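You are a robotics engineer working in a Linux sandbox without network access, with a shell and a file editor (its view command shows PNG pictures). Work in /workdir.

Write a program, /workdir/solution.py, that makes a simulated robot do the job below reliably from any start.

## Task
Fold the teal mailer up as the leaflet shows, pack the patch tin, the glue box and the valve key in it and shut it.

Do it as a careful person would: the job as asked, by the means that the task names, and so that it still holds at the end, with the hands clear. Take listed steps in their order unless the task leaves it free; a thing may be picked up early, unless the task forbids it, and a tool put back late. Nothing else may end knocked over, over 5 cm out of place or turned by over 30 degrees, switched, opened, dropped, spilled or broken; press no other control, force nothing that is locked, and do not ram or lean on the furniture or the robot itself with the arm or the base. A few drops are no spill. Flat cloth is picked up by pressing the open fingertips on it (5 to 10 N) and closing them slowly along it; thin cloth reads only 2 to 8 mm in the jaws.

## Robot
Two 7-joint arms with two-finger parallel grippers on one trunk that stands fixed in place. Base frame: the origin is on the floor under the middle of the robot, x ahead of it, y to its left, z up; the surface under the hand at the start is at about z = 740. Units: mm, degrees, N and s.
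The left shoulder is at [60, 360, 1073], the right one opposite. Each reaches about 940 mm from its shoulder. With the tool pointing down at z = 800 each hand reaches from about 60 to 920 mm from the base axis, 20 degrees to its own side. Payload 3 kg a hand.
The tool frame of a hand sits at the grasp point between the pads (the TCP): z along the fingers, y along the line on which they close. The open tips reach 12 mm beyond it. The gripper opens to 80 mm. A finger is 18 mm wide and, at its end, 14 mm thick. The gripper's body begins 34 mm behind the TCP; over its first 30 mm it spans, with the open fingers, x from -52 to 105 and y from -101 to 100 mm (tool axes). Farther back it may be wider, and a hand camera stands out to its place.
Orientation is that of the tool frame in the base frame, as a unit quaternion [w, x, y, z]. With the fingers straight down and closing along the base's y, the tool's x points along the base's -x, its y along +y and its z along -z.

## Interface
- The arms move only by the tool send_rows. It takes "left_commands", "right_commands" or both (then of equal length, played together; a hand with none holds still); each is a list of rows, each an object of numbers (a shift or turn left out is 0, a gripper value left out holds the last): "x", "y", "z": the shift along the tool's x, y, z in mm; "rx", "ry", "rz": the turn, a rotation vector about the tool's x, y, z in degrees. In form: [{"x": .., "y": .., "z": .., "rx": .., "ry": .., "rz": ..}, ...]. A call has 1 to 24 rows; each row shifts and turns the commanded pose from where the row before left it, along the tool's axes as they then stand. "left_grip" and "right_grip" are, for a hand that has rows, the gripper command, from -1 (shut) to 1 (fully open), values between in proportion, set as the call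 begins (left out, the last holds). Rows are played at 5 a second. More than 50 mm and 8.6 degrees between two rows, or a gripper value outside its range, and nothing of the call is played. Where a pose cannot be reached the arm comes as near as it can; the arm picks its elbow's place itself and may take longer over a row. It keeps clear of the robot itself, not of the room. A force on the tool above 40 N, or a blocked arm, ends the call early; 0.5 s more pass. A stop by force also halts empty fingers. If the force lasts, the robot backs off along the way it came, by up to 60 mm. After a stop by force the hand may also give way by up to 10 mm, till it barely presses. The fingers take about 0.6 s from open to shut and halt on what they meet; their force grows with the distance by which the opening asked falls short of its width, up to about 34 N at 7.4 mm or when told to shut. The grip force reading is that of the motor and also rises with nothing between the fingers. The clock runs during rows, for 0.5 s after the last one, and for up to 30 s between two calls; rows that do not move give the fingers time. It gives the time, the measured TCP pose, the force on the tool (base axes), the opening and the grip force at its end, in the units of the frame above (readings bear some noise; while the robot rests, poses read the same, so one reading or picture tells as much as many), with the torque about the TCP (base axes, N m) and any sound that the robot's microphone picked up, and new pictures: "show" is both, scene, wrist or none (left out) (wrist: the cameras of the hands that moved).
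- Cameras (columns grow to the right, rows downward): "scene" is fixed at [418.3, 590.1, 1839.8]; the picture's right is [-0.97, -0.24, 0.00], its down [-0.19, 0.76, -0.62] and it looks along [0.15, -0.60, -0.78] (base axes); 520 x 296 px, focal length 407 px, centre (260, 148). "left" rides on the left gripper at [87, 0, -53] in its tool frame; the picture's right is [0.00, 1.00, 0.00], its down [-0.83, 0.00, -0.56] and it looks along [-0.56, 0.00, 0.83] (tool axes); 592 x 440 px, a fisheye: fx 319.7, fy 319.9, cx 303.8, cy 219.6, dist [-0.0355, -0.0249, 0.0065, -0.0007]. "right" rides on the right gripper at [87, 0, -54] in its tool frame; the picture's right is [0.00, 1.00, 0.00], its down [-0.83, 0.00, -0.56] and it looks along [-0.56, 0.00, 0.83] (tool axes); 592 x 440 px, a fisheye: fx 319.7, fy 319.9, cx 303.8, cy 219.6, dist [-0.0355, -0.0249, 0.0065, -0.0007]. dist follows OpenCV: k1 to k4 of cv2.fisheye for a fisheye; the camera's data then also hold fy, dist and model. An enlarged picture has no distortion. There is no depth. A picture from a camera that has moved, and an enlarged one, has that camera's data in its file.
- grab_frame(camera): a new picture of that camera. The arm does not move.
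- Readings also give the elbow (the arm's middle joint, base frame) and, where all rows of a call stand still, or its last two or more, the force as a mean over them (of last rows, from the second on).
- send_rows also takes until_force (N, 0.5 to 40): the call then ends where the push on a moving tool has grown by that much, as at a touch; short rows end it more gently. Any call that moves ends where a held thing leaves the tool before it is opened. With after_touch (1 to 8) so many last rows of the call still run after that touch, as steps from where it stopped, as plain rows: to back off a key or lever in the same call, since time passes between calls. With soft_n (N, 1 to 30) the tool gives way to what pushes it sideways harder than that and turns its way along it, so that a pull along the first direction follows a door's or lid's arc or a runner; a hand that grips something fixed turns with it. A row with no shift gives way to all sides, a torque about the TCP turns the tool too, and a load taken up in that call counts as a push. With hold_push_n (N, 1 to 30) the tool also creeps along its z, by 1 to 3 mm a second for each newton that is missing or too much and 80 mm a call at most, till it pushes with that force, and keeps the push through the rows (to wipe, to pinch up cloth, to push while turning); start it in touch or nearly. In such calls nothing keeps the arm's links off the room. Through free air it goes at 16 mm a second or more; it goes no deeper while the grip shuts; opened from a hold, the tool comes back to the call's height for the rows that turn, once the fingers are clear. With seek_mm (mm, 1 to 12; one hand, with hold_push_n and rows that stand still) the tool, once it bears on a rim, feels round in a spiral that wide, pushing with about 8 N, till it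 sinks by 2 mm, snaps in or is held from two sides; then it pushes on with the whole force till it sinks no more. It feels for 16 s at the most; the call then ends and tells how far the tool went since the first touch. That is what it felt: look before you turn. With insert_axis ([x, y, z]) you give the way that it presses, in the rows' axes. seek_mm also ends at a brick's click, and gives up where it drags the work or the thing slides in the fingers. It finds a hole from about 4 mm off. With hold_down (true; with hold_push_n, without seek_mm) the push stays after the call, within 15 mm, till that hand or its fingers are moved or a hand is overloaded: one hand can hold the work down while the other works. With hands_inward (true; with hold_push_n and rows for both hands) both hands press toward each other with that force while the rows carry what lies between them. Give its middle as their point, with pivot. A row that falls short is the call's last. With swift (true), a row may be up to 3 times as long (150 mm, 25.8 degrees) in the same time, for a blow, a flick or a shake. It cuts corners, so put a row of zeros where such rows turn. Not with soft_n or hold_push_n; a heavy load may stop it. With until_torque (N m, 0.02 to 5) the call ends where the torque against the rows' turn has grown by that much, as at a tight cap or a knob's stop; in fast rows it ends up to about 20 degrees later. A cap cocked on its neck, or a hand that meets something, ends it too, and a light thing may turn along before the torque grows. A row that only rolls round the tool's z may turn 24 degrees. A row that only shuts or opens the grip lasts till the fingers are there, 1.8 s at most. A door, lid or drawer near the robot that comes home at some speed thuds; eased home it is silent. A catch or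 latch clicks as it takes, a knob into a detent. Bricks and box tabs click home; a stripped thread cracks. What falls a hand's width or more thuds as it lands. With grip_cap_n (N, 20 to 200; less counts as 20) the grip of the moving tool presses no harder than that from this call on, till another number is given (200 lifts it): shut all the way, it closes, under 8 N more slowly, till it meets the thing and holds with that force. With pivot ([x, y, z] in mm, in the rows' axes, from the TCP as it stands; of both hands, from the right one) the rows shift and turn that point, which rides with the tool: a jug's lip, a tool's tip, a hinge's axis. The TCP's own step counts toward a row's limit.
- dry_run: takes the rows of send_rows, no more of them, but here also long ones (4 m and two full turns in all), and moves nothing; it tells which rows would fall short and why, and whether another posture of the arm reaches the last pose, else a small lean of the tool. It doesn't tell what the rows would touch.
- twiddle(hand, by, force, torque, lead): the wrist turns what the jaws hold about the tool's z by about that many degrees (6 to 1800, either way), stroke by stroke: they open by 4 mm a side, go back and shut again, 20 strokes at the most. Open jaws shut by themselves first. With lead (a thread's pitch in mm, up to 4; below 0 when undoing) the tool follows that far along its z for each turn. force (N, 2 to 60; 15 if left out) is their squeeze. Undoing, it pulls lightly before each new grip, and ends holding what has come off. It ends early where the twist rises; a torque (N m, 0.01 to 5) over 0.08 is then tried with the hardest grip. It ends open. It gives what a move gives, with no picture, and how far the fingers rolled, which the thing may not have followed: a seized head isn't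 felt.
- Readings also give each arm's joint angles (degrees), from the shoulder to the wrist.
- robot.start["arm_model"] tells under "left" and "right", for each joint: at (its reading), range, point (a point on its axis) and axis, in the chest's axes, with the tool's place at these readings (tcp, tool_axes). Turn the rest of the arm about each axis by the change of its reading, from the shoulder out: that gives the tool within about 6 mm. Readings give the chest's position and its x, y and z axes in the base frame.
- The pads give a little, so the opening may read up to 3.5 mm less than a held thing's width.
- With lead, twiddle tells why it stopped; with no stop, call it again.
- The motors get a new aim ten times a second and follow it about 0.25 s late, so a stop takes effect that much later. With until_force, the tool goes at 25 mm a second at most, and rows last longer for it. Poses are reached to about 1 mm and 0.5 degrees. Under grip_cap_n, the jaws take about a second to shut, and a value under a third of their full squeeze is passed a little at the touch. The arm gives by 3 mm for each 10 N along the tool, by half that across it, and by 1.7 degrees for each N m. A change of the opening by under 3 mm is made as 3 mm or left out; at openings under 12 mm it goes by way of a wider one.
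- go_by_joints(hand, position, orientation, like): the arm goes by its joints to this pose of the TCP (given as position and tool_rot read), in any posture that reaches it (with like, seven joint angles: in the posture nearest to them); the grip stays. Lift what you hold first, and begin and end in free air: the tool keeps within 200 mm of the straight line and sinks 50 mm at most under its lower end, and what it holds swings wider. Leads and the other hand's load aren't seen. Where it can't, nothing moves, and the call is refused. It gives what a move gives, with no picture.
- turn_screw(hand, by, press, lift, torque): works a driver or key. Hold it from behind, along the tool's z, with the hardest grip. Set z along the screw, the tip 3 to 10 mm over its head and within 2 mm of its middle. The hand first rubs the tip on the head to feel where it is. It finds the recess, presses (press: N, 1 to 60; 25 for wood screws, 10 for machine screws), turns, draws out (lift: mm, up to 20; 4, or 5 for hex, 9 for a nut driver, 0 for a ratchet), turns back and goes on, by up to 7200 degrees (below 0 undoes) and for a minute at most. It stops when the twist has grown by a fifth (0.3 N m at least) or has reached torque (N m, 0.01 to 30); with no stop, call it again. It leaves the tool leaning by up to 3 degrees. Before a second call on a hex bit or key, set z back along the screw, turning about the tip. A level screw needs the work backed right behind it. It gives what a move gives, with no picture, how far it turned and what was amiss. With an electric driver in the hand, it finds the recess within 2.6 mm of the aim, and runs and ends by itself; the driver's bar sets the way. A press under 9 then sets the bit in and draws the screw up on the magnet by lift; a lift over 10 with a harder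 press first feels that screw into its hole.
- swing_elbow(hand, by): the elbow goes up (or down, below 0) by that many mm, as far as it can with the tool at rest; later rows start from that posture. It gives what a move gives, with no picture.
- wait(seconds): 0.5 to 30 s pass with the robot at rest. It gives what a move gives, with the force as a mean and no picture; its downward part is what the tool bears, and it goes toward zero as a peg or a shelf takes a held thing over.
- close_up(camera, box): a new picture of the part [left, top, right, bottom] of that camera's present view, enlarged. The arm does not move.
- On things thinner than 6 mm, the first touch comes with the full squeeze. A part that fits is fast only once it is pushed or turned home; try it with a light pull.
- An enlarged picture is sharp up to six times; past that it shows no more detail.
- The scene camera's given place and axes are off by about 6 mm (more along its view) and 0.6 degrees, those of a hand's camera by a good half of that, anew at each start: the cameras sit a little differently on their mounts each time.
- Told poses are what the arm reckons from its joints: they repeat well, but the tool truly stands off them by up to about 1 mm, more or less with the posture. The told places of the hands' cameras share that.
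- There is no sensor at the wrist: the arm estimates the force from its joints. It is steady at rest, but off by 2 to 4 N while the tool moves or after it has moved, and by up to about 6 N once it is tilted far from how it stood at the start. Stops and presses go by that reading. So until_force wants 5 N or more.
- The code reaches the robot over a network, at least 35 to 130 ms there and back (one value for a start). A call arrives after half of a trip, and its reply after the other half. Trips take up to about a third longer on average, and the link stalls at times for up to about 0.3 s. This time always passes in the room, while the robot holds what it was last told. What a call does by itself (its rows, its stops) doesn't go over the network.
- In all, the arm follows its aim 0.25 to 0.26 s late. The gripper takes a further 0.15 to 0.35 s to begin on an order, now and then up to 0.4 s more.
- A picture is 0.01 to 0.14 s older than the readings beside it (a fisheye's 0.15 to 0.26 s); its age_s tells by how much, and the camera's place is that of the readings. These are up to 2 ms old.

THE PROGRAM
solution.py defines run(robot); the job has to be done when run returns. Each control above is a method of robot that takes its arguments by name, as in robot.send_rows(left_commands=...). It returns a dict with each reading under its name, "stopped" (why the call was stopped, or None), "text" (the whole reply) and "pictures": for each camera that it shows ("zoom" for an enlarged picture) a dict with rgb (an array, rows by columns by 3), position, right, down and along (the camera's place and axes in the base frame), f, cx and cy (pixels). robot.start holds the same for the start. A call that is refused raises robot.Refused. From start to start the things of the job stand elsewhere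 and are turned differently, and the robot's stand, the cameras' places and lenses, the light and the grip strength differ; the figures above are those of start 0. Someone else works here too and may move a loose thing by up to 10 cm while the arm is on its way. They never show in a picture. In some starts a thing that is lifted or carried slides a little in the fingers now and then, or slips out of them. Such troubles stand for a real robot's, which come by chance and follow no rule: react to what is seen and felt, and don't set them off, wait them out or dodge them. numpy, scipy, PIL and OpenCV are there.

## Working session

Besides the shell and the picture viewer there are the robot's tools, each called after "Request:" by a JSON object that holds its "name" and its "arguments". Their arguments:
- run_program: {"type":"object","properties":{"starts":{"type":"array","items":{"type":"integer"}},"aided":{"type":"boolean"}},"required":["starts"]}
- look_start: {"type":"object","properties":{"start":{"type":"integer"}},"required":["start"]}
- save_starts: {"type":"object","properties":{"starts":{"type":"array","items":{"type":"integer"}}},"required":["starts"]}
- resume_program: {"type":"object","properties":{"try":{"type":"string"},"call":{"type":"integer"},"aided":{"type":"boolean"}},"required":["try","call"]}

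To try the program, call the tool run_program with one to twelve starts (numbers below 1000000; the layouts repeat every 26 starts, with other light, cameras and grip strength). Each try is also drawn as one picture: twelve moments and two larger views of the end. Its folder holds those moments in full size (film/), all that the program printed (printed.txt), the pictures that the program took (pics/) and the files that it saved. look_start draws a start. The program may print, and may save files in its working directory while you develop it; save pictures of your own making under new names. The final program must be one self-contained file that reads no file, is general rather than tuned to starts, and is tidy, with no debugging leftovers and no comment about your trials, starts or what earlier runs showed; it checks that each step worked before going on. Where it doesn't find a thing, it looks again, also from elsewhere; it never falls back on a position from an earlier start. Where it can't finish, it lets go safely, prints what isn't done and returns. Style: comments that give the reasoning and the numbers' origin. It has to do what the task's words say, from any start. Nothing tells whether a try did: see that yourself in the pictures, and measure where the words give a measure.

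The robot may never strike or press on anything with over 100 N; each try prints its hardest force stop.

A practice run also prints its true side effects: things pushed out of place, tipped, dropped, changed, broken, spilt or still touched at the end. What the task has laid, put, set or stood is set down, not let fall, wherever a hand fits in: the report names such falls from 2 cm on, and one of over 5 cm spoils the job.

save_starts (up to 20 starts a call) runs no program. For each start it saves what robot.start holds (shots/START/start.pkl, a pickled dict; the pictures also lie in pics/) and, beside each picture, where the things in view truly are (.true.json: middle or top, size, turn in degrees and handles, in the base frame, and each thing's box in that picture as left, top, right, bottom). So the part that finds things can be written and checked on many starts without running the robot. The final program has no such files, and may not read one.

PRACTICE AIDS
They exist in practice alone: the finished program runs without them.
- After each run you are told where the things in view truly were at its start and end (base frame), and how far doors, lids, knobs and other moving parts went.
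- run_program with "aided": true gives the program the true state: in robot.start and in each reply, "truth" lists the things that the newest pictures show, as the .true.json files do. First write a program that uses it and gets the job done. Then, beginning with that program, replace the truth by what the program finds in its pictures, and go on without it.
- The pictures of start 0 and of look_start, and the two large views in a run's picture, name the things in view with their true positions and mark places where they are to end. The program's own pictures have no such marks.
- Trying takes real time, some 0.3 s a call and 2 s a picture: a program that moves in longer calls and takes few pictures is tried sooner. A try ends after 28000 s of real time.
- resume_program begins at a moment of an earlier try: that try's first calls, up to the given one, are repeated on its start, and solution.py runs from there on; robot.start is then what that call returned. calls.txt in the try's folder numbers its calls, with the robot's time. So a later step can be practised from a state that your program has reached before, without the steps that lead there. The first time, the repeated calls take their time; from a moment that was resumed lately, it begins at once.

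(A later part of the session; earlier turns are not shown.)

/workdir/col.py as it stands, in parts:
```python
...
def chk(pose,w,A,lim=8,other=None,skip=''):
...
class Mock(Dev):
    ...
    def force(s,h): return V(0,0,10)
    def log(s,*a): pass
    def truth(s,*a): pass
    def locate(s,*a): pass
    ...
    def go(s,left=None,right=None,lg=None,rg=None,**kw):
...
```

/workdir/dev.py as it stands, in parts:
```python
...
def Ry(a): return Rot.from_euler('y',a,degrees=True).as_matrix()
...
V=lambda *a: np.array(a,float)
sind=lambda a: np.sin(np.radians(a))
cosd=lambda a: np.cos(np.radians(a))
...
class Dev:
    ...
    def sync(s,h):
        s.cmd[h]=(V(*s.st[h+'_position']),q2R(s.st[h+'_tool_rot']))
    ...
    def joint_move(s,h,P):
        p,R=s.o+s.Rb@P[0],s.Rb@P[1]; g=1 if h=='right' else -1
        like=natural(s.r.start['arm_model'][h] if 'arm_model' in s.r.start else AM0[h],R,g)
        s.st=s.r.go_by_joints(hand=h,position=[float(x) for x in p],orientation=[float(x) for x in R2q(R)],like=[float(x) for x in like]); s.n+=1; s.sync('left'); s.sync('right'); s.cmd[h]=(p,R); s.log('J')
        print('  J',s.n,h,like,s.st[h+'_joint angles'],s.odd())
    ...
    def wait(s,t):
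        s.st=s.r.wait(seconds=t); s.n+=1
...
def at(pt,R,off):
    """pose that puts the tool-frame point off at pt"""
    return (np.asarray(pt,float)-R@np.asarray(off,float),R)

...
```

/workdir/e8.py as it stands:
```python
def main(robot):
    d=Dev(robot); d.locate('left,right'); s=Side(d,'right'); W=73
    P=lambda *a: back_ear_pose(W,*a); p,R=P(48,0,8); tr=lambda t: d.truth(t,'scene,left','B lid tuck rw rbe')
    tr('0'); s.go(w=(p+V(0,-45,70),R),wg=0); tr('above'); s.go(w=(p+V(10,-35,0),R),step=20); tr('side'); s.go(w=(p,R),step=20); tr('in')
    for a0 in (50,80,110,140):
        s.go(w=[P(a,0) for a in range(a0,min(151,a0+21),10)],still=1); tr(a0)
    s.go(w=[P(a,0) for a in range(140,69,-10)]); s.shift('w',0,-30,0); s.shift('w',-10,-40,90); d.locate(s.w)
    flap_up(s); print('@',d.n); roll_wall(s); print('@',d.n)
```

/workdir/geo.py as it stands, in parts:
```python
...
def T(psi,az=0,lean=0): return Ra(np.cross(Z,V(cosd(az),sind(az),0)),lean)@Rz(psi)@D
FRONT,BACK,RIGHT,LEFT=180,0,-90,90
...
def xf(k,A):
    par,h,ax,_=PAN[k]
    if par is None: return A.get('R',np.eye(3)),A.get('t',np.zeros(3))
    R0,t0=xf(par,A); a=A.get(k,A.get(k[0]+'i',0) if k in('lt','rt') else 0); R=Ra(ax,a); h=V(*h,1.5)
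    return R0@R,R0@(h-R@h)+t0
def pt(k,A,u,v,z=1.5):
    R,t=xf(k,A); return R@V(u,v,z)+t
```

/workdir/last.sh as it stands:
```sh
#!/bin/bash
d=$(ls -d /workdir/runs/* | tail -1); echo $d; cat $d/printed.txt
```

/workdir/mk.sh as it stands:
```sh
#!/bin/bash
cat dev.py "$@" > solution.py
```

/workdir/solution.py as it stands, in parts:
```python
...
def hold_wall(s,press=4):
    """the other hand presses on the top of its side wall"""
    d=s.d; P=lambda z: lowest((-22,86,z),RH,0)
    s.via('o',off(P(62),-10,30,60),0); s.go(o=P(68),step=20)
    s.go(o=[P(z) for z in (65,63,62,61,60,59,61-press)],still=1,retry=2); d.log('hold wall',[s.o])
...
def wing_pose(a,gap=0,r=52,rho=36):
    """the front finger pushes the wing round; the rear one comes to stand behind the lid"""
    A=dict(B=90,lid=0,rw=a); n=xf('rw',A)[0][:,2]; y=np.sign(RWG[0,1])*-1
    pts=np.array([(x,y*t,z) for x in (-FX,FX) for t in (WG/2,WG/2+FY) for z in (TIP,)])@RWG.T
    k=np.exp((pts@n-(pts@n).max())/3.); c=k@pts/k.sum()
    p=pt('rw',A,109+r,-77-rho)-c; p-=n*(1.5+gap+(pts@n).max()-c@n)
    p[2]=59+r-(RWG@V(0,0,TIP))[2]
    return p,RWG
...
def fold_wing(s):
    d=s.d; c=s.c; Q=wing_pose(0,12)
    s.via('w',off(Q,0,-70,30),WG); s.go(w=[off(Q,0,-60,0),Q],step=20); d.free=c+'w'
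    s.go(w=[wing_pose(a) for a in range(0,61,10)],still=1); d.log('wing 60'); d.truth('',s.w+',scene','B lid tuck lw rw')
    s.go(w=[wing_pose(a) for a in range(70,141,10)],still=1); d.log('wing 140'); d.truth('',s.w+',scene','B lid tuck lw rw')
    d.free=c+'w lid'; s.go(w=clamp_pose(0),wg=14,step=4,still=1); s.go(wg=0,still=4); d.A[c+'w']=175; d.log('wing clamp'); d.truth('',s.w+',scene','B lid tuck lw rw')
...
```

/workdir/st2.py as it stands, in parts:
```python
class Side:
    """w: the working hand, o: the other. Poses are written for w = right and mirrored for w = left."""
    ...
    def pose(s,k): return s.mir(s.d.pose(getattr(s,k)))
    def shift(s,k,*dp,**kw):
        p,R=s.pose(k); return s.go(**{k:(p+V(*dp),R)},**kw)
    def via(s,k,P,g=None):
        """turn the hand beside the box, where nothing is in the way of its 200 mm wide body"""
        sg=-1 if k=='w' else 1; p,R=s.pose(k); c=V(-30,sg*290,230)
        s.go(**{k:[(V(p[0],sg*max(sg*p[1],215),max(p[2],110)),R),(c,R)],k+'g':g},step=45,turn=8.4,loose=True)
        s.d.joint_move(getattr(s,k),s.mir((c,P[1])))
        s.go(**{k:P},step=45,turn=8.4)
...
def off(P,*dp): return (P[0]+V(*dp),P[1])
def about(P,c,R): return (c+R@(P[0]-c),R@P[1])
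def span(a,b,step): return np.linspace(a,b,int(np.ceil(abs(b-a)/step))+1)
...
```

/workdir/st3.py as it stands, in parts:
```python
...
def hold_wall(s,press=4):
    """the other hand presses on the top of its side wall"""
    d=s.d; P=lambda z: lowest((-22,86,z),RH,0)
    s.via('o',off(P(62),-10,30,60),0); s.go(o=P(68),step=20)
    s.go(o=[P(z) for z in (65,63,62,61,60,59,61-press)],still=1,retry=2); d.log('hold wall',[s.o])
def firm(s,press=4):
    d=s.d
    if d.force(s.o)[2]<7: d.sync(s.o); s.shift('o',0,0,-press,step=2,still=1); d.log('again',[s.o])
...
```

View /workdir/runs/053_start15/film.png

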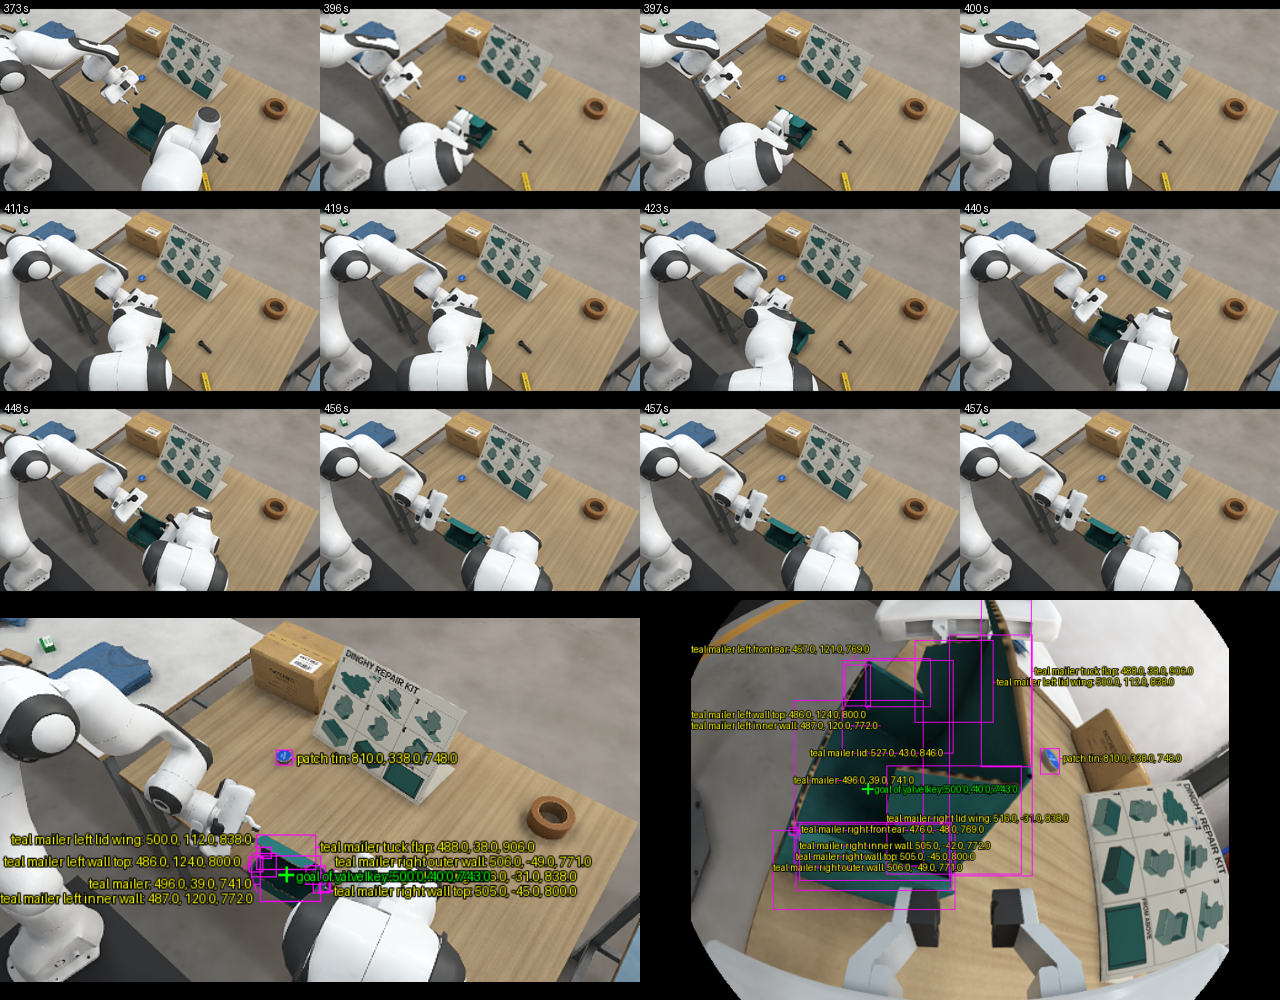

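```bash
cd /workdir && cat >> st3.py <<'E'
RG=50
def roof_pose(lid,t,gap=0,s=35,v=25):
    """the front finger's tip lies on the tuck; the hand leans so far that the rear one just reaches the lid"""
    A=dict(B=90,lid=lid,tuck=t); n=xf('tuck',A)[0][:,2]; nl=xf('lid',A)[0][:,2]
    for lean in range(0,60):
        R=T(90,FRONT,lean); y=np.sign(R[0,1]); tips=lambda g: np.array([(0,g*y*k,TIP) for k in (RG/2,RG/2+FY)])@R.T
        pts=tips(-1); k=np.exp((pts@n-(pts@n).max())/3.); c=k@pts/k.sum()
        p=pt('tuck',A,209+s,v,0)-c; p-=n*(gap+(pts@n).max()-c@n)
        if ((p+tips(1)-pt('lid',A,200,0,0))@nl).max()<0: break
    return p,R
def close_lid(s):
    d=s.d; l0,t0=d.A['lid'],d.A['tuck']; Q=roof_pose(l0,t0,8); tr=lambda t:(d.log(t),d.truth('',s.o+',scene','B F lid tuck lw rw'))
    s.via('w',off(Q,0,-100,60),RG); s.go(w=[off(Q,0,0,40),Q],step=20); d.free='lid tuck'; firm(s)
    s.go(w=[roof_pose(l0+(35-l0)*min(1,k/8),t0+(112-t0)*k/16) for k in range(17)],still=1); tr('tuck 112')
    s.go(w=[roof_pose(a,112) for a in range(38,57,3)],still=1); tr('lid 56')
    s.go(w=[roof_pose(a,110) for a in range(59,69,3)],still=1); tr('lid 68')
    R=T(90); P=lambda a: at(pt('lid',dict(B=90,lid=a),109+80,25,0),R,(0,np.sign(R[0,1])*40,TIP))
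    p=s.pose('w'); s.go(w=off(P(68),0,0,1),wg=80,step=6,still=1); tr('open')
    for a in ((72,76,80),(83,86),(88,90),(91,92),(93,94)): s.go(w=[P(x) for x in a],still=1); tr('lid %d'%a[-1])
    s.shift('w',0,0,50); tr('free')
E
cat > t5.py <<'E'
from col import *
A=dict(F=90,B=90,lid=21,tuck=33,lw=103,rw=103); A.update({c+k:90 for c in 'lr' for k in ('fe','be','o','t','i')})
d=Mock(A,L=(V(0,255,200),T(-90)),R=(V(-50,-255,200),T(0))); R,L=Side(d,'right'),Side(d,'left')
hold_wall(R); close_lid(R)
for a,t in ((35,112),(45,112),(56,112),(68,110)): P=roof_pose(a,t); print(P[0],P[1][:,2],chk(P,50,{**A,'lid':a,'tuck':t},4,(d.cmd['left'],0)))
E
sed -i 's/lowest((-22,86,z),RH,0)/lowest((-36,87,z),RH,0)/' st3.py; python3 t5.py
cat > e9.py <<'E'
def main(robot):
    d=Dev(robot); d.locate('left,right,scene'); R,L=Side(d,'right'),Side(d,'left')
    R.via('w',(V(-30,-290,230),T(90)))
    for f,a in ((hold_wall,(R,)),(close_lid,(R,)),(unhold,(R,))):
        print('@@',f.__name__,d.n); f(*a)
    d.wait(10); d.locate('left,right,scene')
E
./mk.sh geo.py st2.py st3.py e9.py
```

```text
hold_wall 6 ['left'] {'f+/lo': -3.1, 'f+/lt': -2.9, 'f-/li': -2.9, 'f-/lt': -3.1, 'f-/lo': -2.3, 'f-/F': 0.5, 'f-/lfe': 0.3, 'f+/lfe': 1.4, 'f+/li': 1.8}
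close_lid 60 ['right'] {'cam/rw': 2.4}
close_lid 61 ['right'] {'blk/Oblk': 4.7, 'body/Obody': 3.7, 'f+/F': -1.6}
close_lid 63 ['right'] {'blk/Oblk': 4.7, 'body/Obody': 7.4}
close_lid 64 ['right'] {'blk/Oblk': 4.9}
close_lid 64 ['right'] {'blk/Oblk': 4.3}
close_lid 64 ['right'] {'blk/Oblk': 4.5}
close_lid 64 ['right'] {'blk/Oblk': 4.5, 'blk/Obody': 6.0}
close_lid 64 ['right'] {'blk/Oblk': 4.7, 'blk/Obody': 4.0}
close_lid 65 ['right'] {'blk/Oblk': 4.6}
[ -1.1  25.  124.7] [ 0.  0. -1.] f+/tuck:0.0
[ -9.2  25.  110.3] [ 0.  0. -1.] f+/tuck:0.0 f-/lid:1.0
[-17.6  25.   97.4] [ 0.2 -0.  -1. ] f+/tuck:0.0 f-/lid:0.3 blk/Oblk:8.5 body/Obody:13.9
[-25.7  25.   82.6] [ 0.4 -0.  -0.9] f+/F:-1.6 f+/tuck:0.0 f-/lid:0.7 body/Obody:4.0 blk/Oblk:5.0
```

Request:
{"name": "resume_program", "arguments": {"try": "053_start15", "call": 342, "aided": true}}

```text
start 15: the program ran to its end; ended at 515 s after 51 calls; force stops 0; side effects: rk box lid is still touched; picture: runs/054_start15/film.png
truly, at the start (base frame, mm): teal mailer middle [571.0, 50.0, 742.0], turned -90.0 degrees; patch tin middle [810.0, 338.0, 748.0], turned 35.0 degrees; teal mailer inside top [575.0, 50.0, 743.0], turned -90.0 degrees; glue box middle [575.0, -290.0, 748.0], turned 49.0 degrees; valve key middle [660.0, -222.0, 748.0], turned -101.0 degrees; teal mailer left inner wall middle [573.0, 232.0, 742.0], turned to -0.0 degrees (shut 90.0, open 0.0); teal mailer left wall top middle [573.0, 200.0, 742.0], turned to -0.0 degrees (shut 90.0, open 0.0); teal mailer left outer wall middle [572.0, 168.0, 742.0], turned to 0.0 degrees (shut 90.0, open 0.0); teal mailer left back ear middle [651.0, 157.0, 741.0], turned to 0.0 degrees (shut 90.0, open 0.0); teal mailer right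 inner wall middle [570.0, -131.0, 742.0], turned to -0.0 degrees (shut 90.0, open 0.0); teal mailer left front ear middle [493.0, 159.0, 742.0], turned to 0.0 degrees (shut 90.0, open 0.0); teal mailer right wall top middle [570.0, -99.0, 742.0], turned to -0.0 degrees (shut 90.0, open 0.0); teal mailer left lid wing middle [732.0, 147.0, 741.0], turned to 0.0 degrees (shut 90.0, open 0.0); teal mailer right outer wall middle [570.0, -67.0, 742.0], turned to 0.0 degrees (shut 90.0, open 0.0); teal mailer right front ear middle [491.0, -56.0, 742.0], turned to 0.0 degrees (shut 90.0, open 0.0); teal mailer right back ear middle [649.0, -58.0, 741.0], turned to -0.0 degrees (shut 90.0, open 0.0)
truly, at the end (base frame, mm): teal mailer middle [495.0, 33.0, 741.0], turned -82.0 degrees; patch tin middle [810.0, 338.0, 748.0], turned 35.0 degrees; glue box middle [510.0, -324.0, 748.0], turned 47.0 degrees; valve key middle [660.0, -222.0, 748.0], turned -101.0 degrees; teal mailer tuck flap middle [435.0, 25.0, 851.0], turned to 25.4 degrees (shut 90.0, open 0.0); teal mailer left lid wing middle [482.0, 104.0, 807.0], turned to 103.3 degrees (shut 90.0, open 0.0); teal mailer left wall top middle [484.0, 118.0, 799.0], turned to 93.0 degrees (shut 90.0, open 0.0); teal mailer lid middle [502.0, 34.0, 824.0], turned to 58.7 degrees (shut 90.0, open 0.0); teal mailer front wall middle [444.0, 26.0, 770.0], turned to 89.8 degrees (shut 90.0, open 0.0); teal mailer left outer wall middle [483.0, 121.0, 771.0], turned to 89.5 degrees (shut 90.0, open 0.0); teal mailer right lid wing middle [502.0, -39.0, 807.0], turned to 102.8 degrees (shut 90.0, open 0.0); teal mailer right wall top middle [507.0, -51.0, 800.0], turned to 82.0 degrees (shut 90.0, open 0.0); teal mailer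 back wall middle [546.0, 40.0, 771.0], turned to 91.3 degrees (shut 90.0, open 0.0); teal mailer right inner wall middle [507.0, -48.0, 772.0], turned to 97.2 degrees (shut 90.0, open 0.0); teal mailer right outer wall middle [508.0, -55.0, 771.0], turned to 89.6 degrees (shut 90.0, open 0.0)
truly, parts that move: teal mailer left inner wall turns from 90 (shut) to 0 (open) degrees: -0 at the start, -0 to 95.9 on the way, 86.2 at the end; teal mailer left wall top turns from 90 (shut) to 0 (open) degrees: -0 at the start, -0 to 93 on the way, 93 at the end; teal mailer left outer wall turns from 90 (shut) to 0 (open) degrees: 0 at the start, 0 to 90.5 on the way, 89.5 at the end; teal mailer left back ear turns from 90 (shut) to 0 (open) degrees: 0 at the start, 0 to 89.5 on the way, 89.5 at the end; teal mailer right inner wall turns from 90 (shut) to 0 (open) degrees: -0 at the start, -0 to 97.3 on the way, 97.2 at the end; teal mailer left front ear turns from 90 (shut) to 0 (open) degrees: 0 at the start, 0 to 91.2 on the way, 89.4 at the end; teal mailer right wall top turns from 90 (shut) to 0 (open) degrees: -0 at the start, -0 to 82 on the way, 82 at the end; teal mailer left lid wing turns from 90 (shut) to 0 (open) degrees: 0 at the start, 0 to 172 on the way, 103.3 at the end
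 w50.7/2.6
   T[18]  ([497.0, 39.0, 741.0], -83.0, 0) F=89.5 B=89.1 lid=58.3 lw=103.3 rw=102.9 tuck=33.8
[19 489s] lid 56: L p[-37.9  90.3  75.3] e[-0.1  1.3 -0.4] F[-2.3  0.8 13.1] w0.0/29.1 R p[-17.5  25.5  98.5] e[0.2 0.5 1.1] F[-0.1 -1.3  4. ] w50.0/0.4
   T[21]  ([497.0, 39.0, 741.0], -83.0, 0) F=89.5 B=90.1 lid=77.4 lw=130.8 rw=102.9 tuck=33.6
[22 491s] lid 68: L p[-37.8  92.1  74.6] e[-0.   3.1 -1.1] F[-1.1  4.6 13.5] w0.0/28.7 R p[-26.   24.3  86.3] e[-0.3 -0.7  3.7] F[-1.1 -4.6 10.2] w49.6/0.0
   T[24]  ([497.0, 37.0, 742.0], -84.0, 0) F=89.6 B=90.8 lid=87.3 lw=103.4 rw=102.8 tuck=24.9
[25 494s] open: L p[-37.7  90.5  74.3] e[ 0.1  1.5 -1.4] F[-2.2  0.4 11.1] w0.0/29.4 R p[-61.6  24.9 103.4] e[ 0.5 -0.1 -0.2] F[ 1.9 -0.1 -0.8] w79.6/0.0
   T[27]  ([497.0, 33.0, 744.0], -86.0, 3) F=89.6 B=91.3 lid=83.4 lw=103.3 rw=102.8 tuck=28.6
[28 495s] lid 80: L p[-37.7  90.5  74.3] e[ 0.1  1.5 -1.4] F[-2.4  0.4 11.1] w0.0/29.1 R p[-67.   24.8  86.4] e[ 0.  -0.2 -0.2] F[ 0.1 -0.4 -0.8] w79.6/0.1
   T[30]  ([497.0, 33.0, 744.0], -86.0, 3) F=89.6 B=91.3 lid=83.4 lw=103.3 rw=102.8 tuck=28.6
[31 496s] lid 86: L p[-37.7  90.4  74.2] e[ 0.1  1.4 -1.5] F[-1.4  0.6 10.6] w0.0/29.8 R p[-67.9  25.4  79.1] e[0.3 0.4 0.8] F[ 0.2 -1.8  1.1] w79.6/0.1
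   T[33]  ([497.0, 33.0, 744.0], -86.0, 3) F=89.6 B=91.3 lid=84.6 lw=103.3 rw=102.8 tuck=28.6
[34 498s] lid 90: L p[-37.2  90.3  74.3] e[ 0.6  1.3 -1.4] F[ 0.4  0.5 11.6] w0.0/30.0 R p[-67.3  25.5  75.4] e[1.2 0.5 2.7] F[ 0.  -0.7  5.8] w79.6/1.0
   T[36]  ([497.0, 33.0, 744.0], -86.0, 3) F=89.6 B=91.3 lid=86.7 lw=103.3 rw=102.8 tuck=27.9
[37 499s] lid 92: L p[-36.8  90.5  74.5] e[ 1.   1.5 -1.2] F[ 1.2  0.9 12.1] w0.0/29.0 R p[-66.6  25.1  74.8] e[1.9 0.1 4.9] F[-0.4 -2.3  9.8] w79.6/0.8
   T[39]  ([497.0, 33.0, 743.0], -86.0, 2) F=89.7 B=91.3 lid=86.8 lw=103.3 rw=102.8 tuck=26.3
[40 501s] lid 94: L p[-36.4  90.3  74.5] e[ 1.4  1.4 -1.2] F[ 2.5  0.6 12.2] w0.0/29.7 R p[-66.2  25.3  74.1] e[2.2 0.3 7. ] F[ 0.7 -4.3 14. ] w79.6/1.0
   T[42]  ([497.0, 33.0, 743.0], -86.0, 1) F=89.7 B=91.3 lid=87.0 lw=103.3 rw=102.8 tuck=22.6
[43 502s] free: L p[-37.6  90.5  74.3] e[ 0.2  1.5 -1.4] F[-0.7  0.9 10.9] w0.0/29.4 R p[-68.1  25.4 116.8] e[ 0.3  0.4 -0.3] F[ 0.1 -1.6 -1. ] w79.6/0.1
   T[45]  ([497.0, 33.0, 744.0], -86.0, 3) F=89.8 B=91.3 lid=83.4 lw=103.3 rw=102.8 tuck=25.1
@@ unhold 45
   T[51]  ([495.0, 33.0, 741.0], -82.0, 0) F=89.8 B=91.3 lfe=89.4 lo=89.5 lt=93.0 li=86.2 ro=89.6 rt=82.0 ri=97.2 lid=58.7 lw=103.3 rw=102.8 tuck=25.4
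```

```bash
cd /workdir && ./last.sh | head -16 | cut -c1-240; ls runs/054_start15/pics | head -30
```

```text
/workdir/runs/054_start15
   T[3]  ([496.0, 39.0, 741.0], -83.0, 0) lfe=89.4 rfe=89.4 lbe=89.5 lo=89.6 lt=83.3 li=95.9 ro=89.6 rt=82.0 ri=97.3 lid=20.6 lw=103.5 rw=103.0 tuck=33.2
[5 462s] J: L p[ 16.9 118.2 116.9] e[0. 0. 0.] F[-1.1 -4.2  3.1] w20.1/0.1 R p[ -29.5 -290.1  229.5] e[ 0.5 -0.1 -0.5] F[ 0.1 -0.7  0.2] w20.1/0.0
  J 5 right [  0.   10.    0.  135.   -0.   35.  -96.7] [10.5, -7.5, 3.1, 143.8, 0.8, 43.9, -83.6] 
@@ hold_wall 6
[8 470s] J: L p[-29.4 289.6 230.4] e[ 0.6 -0.4  0.4] F[ 0.5 -1.8  3.8] w0.0/29.2 R p[ -29.7 -290.3  229.4] e[0. 0. 0.] F[-0.1  0.  -0.7] w20.1/0.0
  J 8 left [   0.    10.     0.   135.    86.5   37.8 -129.6] [-9.9, -25.0, 4.8, 166.2, 80.0, 43.1, -125.1] 
[11 476s] hold wall: L p[-37.7  89.   75.7] e[-0.2 -0.9  4. ] F[-4.  -1.  16.8] w0.0/29.2
@@ close_lid 11
[13 478s] J: L p[-37.7  89.   75.7] e[0. 0. 0.] F[-3.8 -0.9 16.9] w0.0/29.3 R p[ -29.9 -289.9  230.2] e[0.1 0.1 0.2] F[-0.1 -1.2  0.3] w50.0/0.0
  J 13 right [  0.   10.    0.  135.   -0.   35.  -96.7] [10.5, -7.7, 3.3, 144.0, 0.3, 43.7, -83.0] 
[16 487s] tuck 112: L p[-37.4  89.3  75.6] e[ 0.3  0.3 -0.1] F[-2.1 -1.5 15.8] w0.0/29.1 R p[ -2.7  26.  126.1] e[-1.6  1.   1.4] F[-4.4 -1.1  4.8] w50.7/2.6
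   T[18]  ([497.0, 39.0, 741.0], -83.0, 0) F=89.5 B=89.1 lid=58.3 lw=103.3 rw=102.9 tuck=33.8
[19 489s] lid 56: L p[-37.9  90.3  75.3] e[-0.1  1.3 -0.4] F[-2.3  0.8 13.1] w0.0/29.1 R p[-17.5  25.5  98.5] e[0.2 0.5 1.1] F[-0.1 -1.3  4. ] w50.0/0.4
   T[21]  ([497.0, 39.0, 741.0], -83.0, 0) F=89.5 B=90.1 lid=77.4 lw=130.8 rw=102.9 tuck=33.6
[22 491s] lid 68: L p[-37.8  92.1  74.6] e[-0.   3.1 -1.1] F[-1.1  4.6 13.5] w0.0/28.7 R p[-26.   24.3  86.3] e[-0.3 -0.7  3.7] F[-1.1 -4.6 10.2] w49.6/0.0
393_scene.json
393_scene.png
394_left.json
394_left.png
395_right.json
395_right.png
396_scene.json
396_scene.png
411_left.json
411_left.png
412_scene.json
412_scene.png
414_left.json
414_left.png
415_scene.json
415_scene.png
417_left.json
417_left.png
418_scene.json
418_scene.png
420_left.json
420_left.png
421_scene.json
421_scene.png
423_left.json
423_left.png
424_scene.json
424_scene.png
426_left.json
426_left.png
```

```bash
cd /workdir && cat > st3.py <<'E'
RH=T(-90+28,LEFT+28,48)
def hold_wall(s,press=4):
    """the other hand presses on the top of its side wall"""
    d=s.d; P=lambda z: lowest((-36,87,z),RH,0)
    s.via('o',off(P(62),-10,30,60),0); s.go(o=P(68),step=20)
    s.go(o=[P(z) for z in (65,63,62,61,60,59,61-press)],still=1,retry=2); d.log('hold wall',[s.o])
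def firm(s,press=4):
    d=s.d
    if d.force(s.o)[2]<7: d.sync(s.o); s.shift('o',0,0,-press,step=2,still=1); d.log('again',[s.o])
def lowest(p,R,w):
    pts=np.array([(x,y,TIP) for x in (-FX,FX) for y in (-w/2-FY,w/2+FY)])@R.T
    k=np.exp(-(pts[:,2]-pts[:,2].min())/3.); c=k@pts/k.sum(); c[2]=pts[:,2].min()
    return (V(*p)-c,R)
def touch(p,n,R,ys,gap=0):
    """the pose in which the end of the finger between ys touches, at p, the face whose inward normal is n"""
    pts=np.array([(x,y,TIP) for x in (-FX,FX) for y in ys])@R.T; h=pts@n
    k=np.exp((h-h.max())/3.); c=k@pts/k.sum()
    return p-c-n*(gap+h.max()-c@n),R
def wall_grip_pose(out,lean,u): return at(V(u,84.5,41),T(0,FRONT,lean),(0,0,TIP+out))
def grip_wall(s,lean,u):
    d=s.d; s.via('o',wall_grip_pose(75,lean,u),34); s.go(o=wall_grip_pose(0,lean,u),step=20); d.free='lo lt li lfe lbe ro rt ri rfe rbe'; s.go(og=0,still=4); d.log('wall grip',[s.o]); d.free=''
def leave_wall(s):
    d=s.d; d.free='lo lt li lfe lbe ro rt ri rfe rbe'; s.go(og=34,still=2); d.free=''; p,R=s.pose('o'); s.go(o=(p-R[:,2]*75,R),step=25)
VT=-48; RA=T(90,RIGHT,10)
def tuck_pose(t,out=0):
    return at(pt('tuck',dict(B=90,tuck=t),209+14+out,VT),Ry(-t)@T(90),(0,0,TIP))
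def anvil_pose(t,gap=0):
    A=dict(B=90,tuck=t)
    if t<=90: return lowest(pt('tuck',A,259,VT+8,0)+V(0,0,gap+1.5*cosd(t)),RA,0)
    return touch(pt('tuck',A,209+37,VT+8,0),xf('tuck',A)[0][:,2],RA,(-FY,FY) if 0 else (-FY,-FY+.1) if RA[0,1]<0 else (FY,FY-.1))
def crease_tuck(s):
    d=s.d; tr=lambda t:(d.log(t),d.truth('',s.o+',scene','B lid tuck'))
    s.via('w',off(tuck_pose(0,70),0,-100,0),40); s.go(w=tuck_pose(0,60)); d.free='tuck lid'; s.go(w=tuck_pose(0),step=20); s.go(wg=0,still=4); d.log('astride')
    s.go(w=[tuck_pose(t) for t in range(5,71,5)],still=1); tr('tuck 70')
    s.go(w=[tuck_pose(t) for t in range(65,31,-5)]); s.go(wg=30,still=2); d.A['tuck']=33; s.go(w=tuck_pose(35,60),step=20); d.free=''; d.locate(s.w+','+s.o+',scene','','B lid tuck')
    t0=d.A['tuck']; s.go(w=anvil_pose(t0,25),wg=0); s.go(w=anvil_pose(t0,3),step=15); d.free='tuck'
    s.go(w=[anvil_pose(t) for t in span(t0,90,6)],still=1); tr('tuck 90')
    s.go(w=[anvil_pose(t) for t in span(96,144,6)],still=1); tr('tuck 144')
    s.go(w=[anvil_pose(t) for t in range(134,63,-10)]); d.A['tuck']=76; d.free=''; s.shift('w',0,0,40); d.locate(s.w+','+s.o+',scene','','B lid tuck')
RWG=T(-90,RIGHT,72); WG=50
def wing_pose(a,gap=0,w=WG,rho=36):
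    """the front finger pushes the wing round; the rear one comes to stand behind the lid"""
    A=dict(B=90,rw=a); y=-np.sign(RWG[0,1])
    p,R=touch(pt('rw',A,109+55,-77-rho,0),xf('rw',A)[0][:,2],RWG,(y*w/2,y*(w/2+FY)),gap)
    p[2]=59+55-(RWG@V(0,0,TIP))[2]
    return p,RWG
def fold_wing(s,a=156):
    d=s.d; c=s.c; Q=wing_pose(0,12); tr=lambda t:(d.log(t),d.truth('',s.w+',scene','B lid tuck lw rw'))
    s.via('w',off(Q,0,-70,30),WG); s.go(w=[off(Q,0,-60,0),Q],step=20); d.free=c+'w'
    s.go(w=[wing_pose(a) for a in range(0,61,10)],still=1); tr('wing 60')
    s.go(w=[wing_pose(a) for a in range(70,141,10)],still=1); tr('wing 140')
    g=3+36*sind(a); d.free=c+'w lid'; s.go(w=wing_pose(a,0,g),wg=g,step=5,still=3); tr('wing squeeze %.1f'%g)
    s.go(w=wing_pose(140),wg=WG,step=5,still=2); s.go(w=[wing_pose(a) for a in range(130,69,-10)]); d.A[c+'w']=92; d.free=''; s.shift('w',0,-60,0); d.locate(s.w+',scene','','B lid tuck lw rw')
RG=44
def roof_pose(lid,t=112,gap=0):
    """the front finger's tip lies on the tuck; at 112 degrees the rear one just reaches the lid"""
    A=dict(B=90,tuck=t); R=T(90,BACK,34); y=-np.sign(R[0,1])
    return about(touch(pt('tuck',A,209+36,0,0),xf('tuck',A)[0][:,2],R,(y*RG/2,y*(RG/2+FY)),gap),V(51.5,0,59),Ry(-lid))
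def press_pose(a,lean=8,r=82):
    A=dict(B=90,lid=a); R=T(90,FRONT,lean); y=np.sign(R[0,1])
    return touch(pt('lid',A,109+r,0,0),xf('lid',A)[0][:,2],R,(y*40,y*54))
def close_lid(s):
    d=s.d; l0,t0=d.A['lid'],d.A['tuck']; Q=roof_pose(l0,t0,8); tr=lambda t:(d.log(t),d.truth('',s.o+',scene','B F lid tuck lw rw'))
    s.via('w',off(Q,0,-100,60),RG); s.go(w=[off(Q,0,0,40),Q],step=20); d.free='lid tuck'; firm(s)
    s.go(w=[roof_pose(l0,t) for t in span(t0,112,5)],still=1); tr('tuck 112')
    s.go(w=[roof_pose(a) for a in span(l0,32,4)],still=1); tr('lid 32')
    s.go(w=[roof_pose(a) for a in range(36,57,4)],still=1); tr('lid 56')
    s.go(w=[roof_pose(a) for a in range(58,71,3)],still=1); tr('lid 70')
    s.go(w=press_pose(71,30,66),wg=80,step=5,still=2); tr('open')
    s.go(w=[press_pose(a,np.interp(a,(71,80),(30,8)),np.interp(a,(71,80),(66,74))) for a in (74,77,80)],still=1); tr('lid 80')
    for a in ((83,86),(88,90),(91,92),(93,94)): s.go(w=[press_pose(x,8,74) for x in a],still=1); tr('lid %d'%a[-1])
    s.shift('w',0,0,50); tr('free')
E
cat > t5.py <<'E'
from col import *
A=dict(F=90,B=90,lid=0); A.update({c+k:90 for c in 'lr' for k in ('fe','be','o','t','i')})
d=Mock(A,L=(V(0,255,200),T(-90)),R=(V(-50,-255,200),T(0))); R,L=Side(d,'right'),Side(d,'left')
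grip_wall(R,0,5); crease_tuck(R); fold_wing(R); leave_wall(R); grip_wall(L,30,-20); fold_wing(L); leave_wall(L); R.via('w',(V(-30,-290,230),T(90)))
hold_wall(R); d.check=False; close_lid(R)
for a in (0,20,32,45,56,70): P=roof_pose(a); print(a,P[0],P[1][:,2],chk(P,RG,{**d.A,'lid':a,'tuck':112},4,(d.cmd['left'],0)))
for a,l,r in ((71,30,66),(80,8,74),(90,8,74)): P=press_pose(a,l,r); print(a,P[0],P[1][:,2],chk(P,80,{**d.A,'lid':a,'tuck':95},4,(d.cmd['left'],0)))
for t in (33,60,90,96,120,144): P=anvil_pose(t); print(t,P[0],chk(P,0,{**d.A,'lid':0,'tuck':t,'rw':0,'lw':0},4))
E
python3 t5.py
```

```text
grip_wall 21 ['left'] {'blk/tuck': -4.5}
grip_wall 21 ['left'] {'blk/lid': -7.0, 'blk/tuck': -4.5, 'blk/lw': -7.0, 'l7/tuck': 1.0, 'l7/lid': 1.0}
leave_wall 23 ['left'] {'body/tuck': -13.1, 'blk/lid': -7.0, 'blk/lw': -7.0, 'l7/tuck': 1.4, 'blk/tuck': -4.5, 'f-/tuck': 2.4}
fold_wing 49 ['left'] {'body/tuck': -9.5, 'f-/tuck': 2.2}
hold_wall 6 ['left'] {'f+/lo': -3.1, 'f+/lt': -2.9, 'f-/li': -2.9, 'f-/lt': -3.1, 'f-/lo': -2.3, 'f-/F': 0.5, 'f-/lfe': 0.3, 'f+/lfe': 1.4, 'f+/li': 1.8}
0 [ 42.8  -0.  144.8] [-0.6  0.  -0.8] f+/tuck:0.2 f-/lid:1.3
20 [ 14.   -0.  136.6] [-0.2  0.  -1. ] f+/tuck:0.2 f-/lid:1.3
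32 [ -1.4  -0.  127.1] [-0.  0. -1.] f+/tuck:0.2 f-/lid:1.3
45 [-15.3  -0.  113.5] [ 0.2  0.  -1. ] f+/tuck:0.2 f-/lid:1.3
56 [-24.5  -0.   99.7] [ 0.4  0.  -0.9] f+/tuck:0.2 f-/lid:1.3
70 [-32.1  -0.   80.1] [ 0.6  0.  -0.8] f+/F:-1.3 f+/tuck:0.2 f-/lid:1.3
71 [-51.4   0.   72.6] [ 0.5 -0.  -0.9] f-/lid:0.4
80 [-64.9   0.   80.3] [ 0.1 -0.  -1. ] f-/lid:0.3
90 [-68.6   0.   67. ] [ 0.1 -0.  -1. ] f-/lid:0.2
33 [ 25.5 -38.1 216.6] f+/tuck:0.6 f-/tuck:1.0
60 [  8.9 -38.1 199.6] f+/tuck:0.6 f-/tuck:0.7
90 [  1.5 -38.1 174. ] f+/tuck:0.1 f-/tuck:0.1
96 [  0.5 -38.1 170.2] f-/tuck:0.1 f+/tuck:1.7
120 [  4.4 -38.5 155.1] f-/tuck:0.2
144 [ 14.  -39.6 142.8] f-/tuck:0.1
```

```bash
cd /workdir && sed -i 's/grip_wall(R,0,5)/grip_wall(R,30,-20)/' t5.py && python3 t5.py | head -8
cat > e9.py <<'E'
def main(robot):
    d=Dev(robot); d.locate('left,right,scene'); R,L=Side(d,'right'),Side(d,'left')
    for f,a in ((grip_wall,(R,30,-20)),(crease_tuck,(R,)),(fold_wing,(R,)),(leave_wall,(R,)),(grip_wall,(L,30,-20)),(fold_wing,(L,)),(leave_wall,(L,)),(R.via,('w',(V(-30,-290,230),T(90)))),(d.locate,('left,right,scene',)),(hold_wall,(R,)),(close_lid,(R,)),(unhold,(R,))):
        print('@@',f.__name__,d.n); f(*a)
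    d.wait(10); d.locate('left,right,scene')
E
sed -i "s/; s.log('J')//; s/        print('  J'.*/        if s.odd(): print('  J',s.odd())/" dev.py
./mk.sh geo.py st2.py st3.py e9.py
```

```text
crease_tuck 34 ['right'] {'body/Obody': 0.5}
crease_tuck 35 ['right'] {'body/Obody': 6.5}
grip_wall 21 ['right'] {'body/Obody': -14.2}
grip_wall 21 ['right'] {'body/Obody': -16.3}
fold_wing 49 ['left'] {'body/Obody': 7.0}
hold_wall 6 ['left'] {'f+/lo': -3.1, 'f+/lt': -2.9, 'f-/li': -2.9, 'f-/lt': -3.1, 'f-/lo': -2.3, 'f-/F': 0.5, 'f-/lfe': 0.3, 'f+/lfe': 1.4, 'f+/li': 1.8}
0 [ 42.8  -0.  144.8] [-0.6  0.  -0.8] f+/tuck:0.2 f-/lid:1.3
20 [ 14.   -0.  136.6] [-0.2  0.  -1. ] f+/tuck:0.2 f-/lid:1.3
```

```bash
cd /workdir && sed -i 's/VT=-48/VT=-57/; s/VT+8/-40/g; s/s.go(o=(p-R\[:,2\]\*75,R),step=25)/s.go(o=(p-R[:,2]*75,R),step=25); s.shift("o",0,140,20)/' st3.py && python3 t5.py | head -4; ./mk.sh geo.py st2.py st3.py e9.py
```

```text
hold_wall 6 ['left'] {'f+/lo': -3.1, 'f+/lt': -2.9, 'f-/li': -2.9, 'f-/lt': -3.1, 'f-/lo': -2.3, 'f-/F': 0.5, 'f-/lfe': 0.3, 'f+/lfe': 1.4, 'f+/li': 1.8}
0 [ 42.8  -0.  144.8] [-0.6  0.  -0.8] f+/tuck:0.2 f-/lid:1.3
20 [ 14.   -0.  136.6] [-0.2  0.  -1. ] f+/tuck:0.2 f-/lid:1.3
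32 [ -1.4  -0.  127.1] [-0.  0. -1.] f+/tuck:0.2 f-/lid:1.3
```

Request:
{"name": "resume_program", "arguments": {"try": "051_start15", "call": 276, "aided": true}}

```text
start 15: the program ran to its end; ended at 516 s after 108 calls; force stops 1, the hardest at 45 N; side effects: rk box lid is still touched; rk box flap is still touched; rk box left dust is still touched; rk box left roll is still touched; picture: runs/055_start15/film.png
truly, at the start (base frame, mm): teal mailer middle [571.0, 50.0, 742.0], turned -90.0 degrees; patch tin middle [810.0, 338.0, 748.0], turned 35.0 degrees; teal mailer inside top [575.0, 50.0, 743.0], turned -90.0 degrees; glue box middle [575.0, -290.0, 748.0], turned 49.0 degrees; valve key middle [660.0, -222.0, 748.0], turned -101.0 degrees; teal mailer left inner wall middle [573.0, 232.0, 742.0], turned to -0.0 degrees (shut 90.0, open 0.0); teal mailer left wall top middle [573.0, 200.0, 742.0], turned to -0.0 degrees (shut 90.0, open 0.0); teal mailer left outer wall middle [572.0, 168.0, 742.0], turned to 0.0 degrees (shut 90.0, open 0.0); teal mailer left back ear middle [651.0, 157.0, 741.0], turned to 0.0 degrees (shut 90.0, open 0.0); teal mailer right inner wall middle [570.0, -131.0, 742.0], turned to -0.0 degrees (shut 90.0, open 0.0); teal mailer left front ear middle [493.0, 159.0, 742.0], turned to 0.0 degrees (shut 90.0, open 0.0); teal mailer right wall top middle [570.0, -99.0, 742.0], turned to -0.0 degrees (shut 90.0, open 0.0); teal mailer left lid wing middle [732.0, 147.0, 741.0], turned to 0.0 degrees (shut 90.0, open 0.0); teal mailer right outer wall middle [570.0, -67.0, 742.0], turned to 0.0 degrees (shut 90.0, open 0.0); teal mailer right front ear middle [491.0, -56.0, 742.0], turned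 to 0.0 degrees (shut 90.0, open 0.0); teal mailer right back ear middle [649.0, -58.0, 741.0], turned to -0.0 degrees (shut 90.0, open 0.0)
truly, at the end (base frame, mm): teal mailer middle [491.0, 36.0, 741.0], turned -99.0 degrees; patch tin middle [810.0, 338.0, 748.0], turned 35.0 degrees; glue box middle [510.0, -324.0, 748.0], turned 47.0 degrees; valve key middle [660.0, -222.0, 748.0], turned -101.0 degrees; teal mailer tuck flap middle [478.0, 38.0, 853.0], turned to 131.5 degrees (shut 90.0, open 0.0); teal mailer lid middle [512.0, 32.0, 839.0], turned to 38.6 degrees (shut 90.0, open 0.0); teal mailer left wall top middle [504.0, 120.0, 799.0], turned to 94.5 degrees (shut 90.0, open 0.0); teal mailer left lid wing middle [508.0, 112.0, 826.0], turned to 86.9 degrees (shut 90.0, open 0.0); teal mailer left front ear middle [476.0, 124.0, 769.0], turned to 89.5 degrees (shut 90.0, open 0.0); teal mailer left inner wall middle [504.0, 116.0, 771.0], turned to 84.7 degrees (shut 90.0, open 0.0); teal mailer left outer wall middle [505.0, 123.0, 771.0], turned to 89.8 degrees (shut 90.0, open 0.0); teal mailer right lid wing middle [483.0, -42.0, 826.0], turned to 86.9 degrees (shut 90.0, open 0.0); teal mailer left back ear middle [533.0, 115.0, 769.0], turned to 89.5 degrees (shut 90.0, open 0.0); teal mailer front wall middle [440.0, 44.0, 770.0], turned to 89.5 degrees (shut 90.0, open 0.0); teal mailer back wall middle [542.0, 27.0, 771.0], turned to 89.2 degrees (shut 90.0, open 0.0); teal mailer right wall top middle [478.0, -48.0, 800.0], turned to 81.4 degrees (shut 90.0, open 0.0)
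truly, parts that move: teal mailer left inner wall turns from 90 (shut) to 0 (open) degrees: -0 at the start, -0 to 97.8 on the way, 84.7 at the end; teal mailer left wall top turns from 90 (shut) to 0 (open) degrees: -0 at the start, -0 to 95.7 on the way, 94.5 at the end; teal mailer left outer wall turns from 90 (shut) to 0 (open) degrees: 0 at the start, 0 to 90.4 on the way, 89.8 at the end; teal mailer left back ear turns from 90 (shut) to 0 (open) degrees: 0 at the start, 0 to 89.5 on the way, 89.5 at the end; teal mailer right inner wall turns from 90 (shut) to 0 (open) degrees: -0 at the start, -0 to 98.7 on the way, 97.8 at the end; teal mailer left front ear turns from 90 (shut) to 0 (open) degrees: 0 at the start, 0 to 90 on the way, 89.5 at the end; teal mailer right wall top turns from 90 (shut) to 0 (open) degrees: -0 at the start, -0 to 82 on the way, 81.4 at the end; teal mailer left lid wing turns from 90 (shut) to 0 (open) degrees: 0 at the start, 0 to 155.3 on the way, 86.9 at the end
.0, 35.0, 742.0], -85.0, 0) B=89.9 lid=-1.4 lw=0.8 rw=86.4 tuck=71.1
@@ leave_wall 54
@@ grip_wall 57
[62 457s] wall grip: R p[-25.9 -84.9  50.7] e[ 0.2 -0.4 -0.9] F[ 1.   1.4 -0.2] w9.5/37.5
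@@ fold_wing 62
[67 467s] wing 60: L p[ 59.8 112.1 118.6] e[0.2 1.2 0.8] F[ 1.3 -0.1  4. ] w49.3/0.1 R p[-26.  -85.9  50.6] e[-0.3 -1.1 -0.1] F[-1.2 -2.7  0.5] w9.5/37.8
   T[69]  ([514.0, 35.0, 743.0], -85.0, 1) B=91.0 lid=4.1 lw=48.0 rw=87.5 tuck=71.1
[70 470s] wing 140: L p[ 51.2  64.3 118.2] e[-0.5  0.1  0.4] F[-2.7 -0.3  2.2] w49.6/0.3 R p[-25.6 -85.2  50.7] e[ 0.2 -0.4  0. ] F[ 0.9 -1.6 -0.4] w9.5/37.8
   T[72]  ([515.0, 36.0, 743.0], -85.0, 1) B=89.8 lid=-2.8 lw=134.0 rw=86.4 tuck=71.1
[73 472s] wing squeeze 17.6: L p[ 43.7  57.9 118.8] e[-0.   0.2  1. ] F[0.  0.  2.6] w18.0/1.3 R p[-26.  -85.5  50.6] e[-0.3 -0.7 -0.1] F[-0.  -2.7 -0.5] w9.5/38.0
   T[75]  ([514.0, 35.0, 743.0], -85.0, 1) B=89.7 lid=0.8 lw=155.3 rw=86.4 tuck=71.0
   T[80]  ([514.0, 36.0, 742.0], -85.0, 0) B=89.7 lid=-1.4 lw=83.4 rw=86.4 tuck=71.0
@@ leave_wall 80
@@ via 83
@@ locate 86
   T[89]  ([514.0, 36.0, 741.0], -85.0, 0) F=89.5 B=89.7 lfe=89.4 lo=89.6 lt=82.2 li=97.0 ro=89.6 rt=81.4 ri=97.8 lid=-1.3 lw=83.4 rw=86.4 tuck=71.0
@@ hold_wall 89
[94 499s] hold wall: L p[-37.4  89.4  76. ] e[ 0.2 -0.5  4.3] F[-1.2 -2.6 14. ] w0.0/25.9
@@ close_lid 94
[99 509s] tuck 112: L p[-37.4  89.5  75.9] e[0. 0. 0.] F[-2.7 -2.6 14.8] w0.0/25.8 R p[ 44.8   0.  145.7] e[0.1 0.  0.7] F[-0.6 -1.8  2.1] w44.5/0.9
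   T[101]  ([514.0, 36.0, 741.0], -85.0, 0) F=89.5 B=89.7 lid=1.0 lw=83.4 rw=86.4 tuck=109.4
[102 512s] lid 32: L p[-37.4  89.4  75.8] e[-0.  -0.1 -0.1] F[-2.9 -3.5 14.5] w0.0/26.3 R p[ -1.1  -0.7 128.7] e[ 0.2 -0.7  1.6] F[ 2.4 -2.8  3.7] w44.5/2.4
   T[104]  ([513.0, 35.0, 742.0], -86.0, 0) F=89.5 B=91.3 lid=26.0 lw=83.4 rw=86.4 tuck=113.4
[105 514s] lid 56: L p[-38.   89.   74.7] e[-0.7 -0.5 -1.2] F[-2.5 -3.3 11. ] w0.0/26.5 R p[-22.4   0.2 108.8] e[2.1 0.2 9.1] F[ 5.6 -3.  16. ] w44.9/3.7
   T[107]  ([493.0, 35.0, 742.0], -97.0, 0) F=89.5 lid=30.4 lw=83.7 rw=86.4 tuck=133.3
  ! 108 stopped in row 6 (right hand): the force on the tool passed its limit at 45 N (the readings are from after the stop); the commanded pose is now the measured one
[108 516s] short: L p[-41.4  90.   74.9] e[0. 0. 0.] F[-4.9  1.  10.8] w0.0/26.6 R p[-28.2   2.2 101.5] e[0. 0. 0.] F[ 2.3 -2.1  9.1] w45.6/5.8
{'left': [12.6, 17.4, 14.1, 143.6, 137.8, 29.6, -166.6], 'right': [82.8, 31.4, -42.8, 129.0, -60.4, 3.4, 15.3]}
ABORT
```

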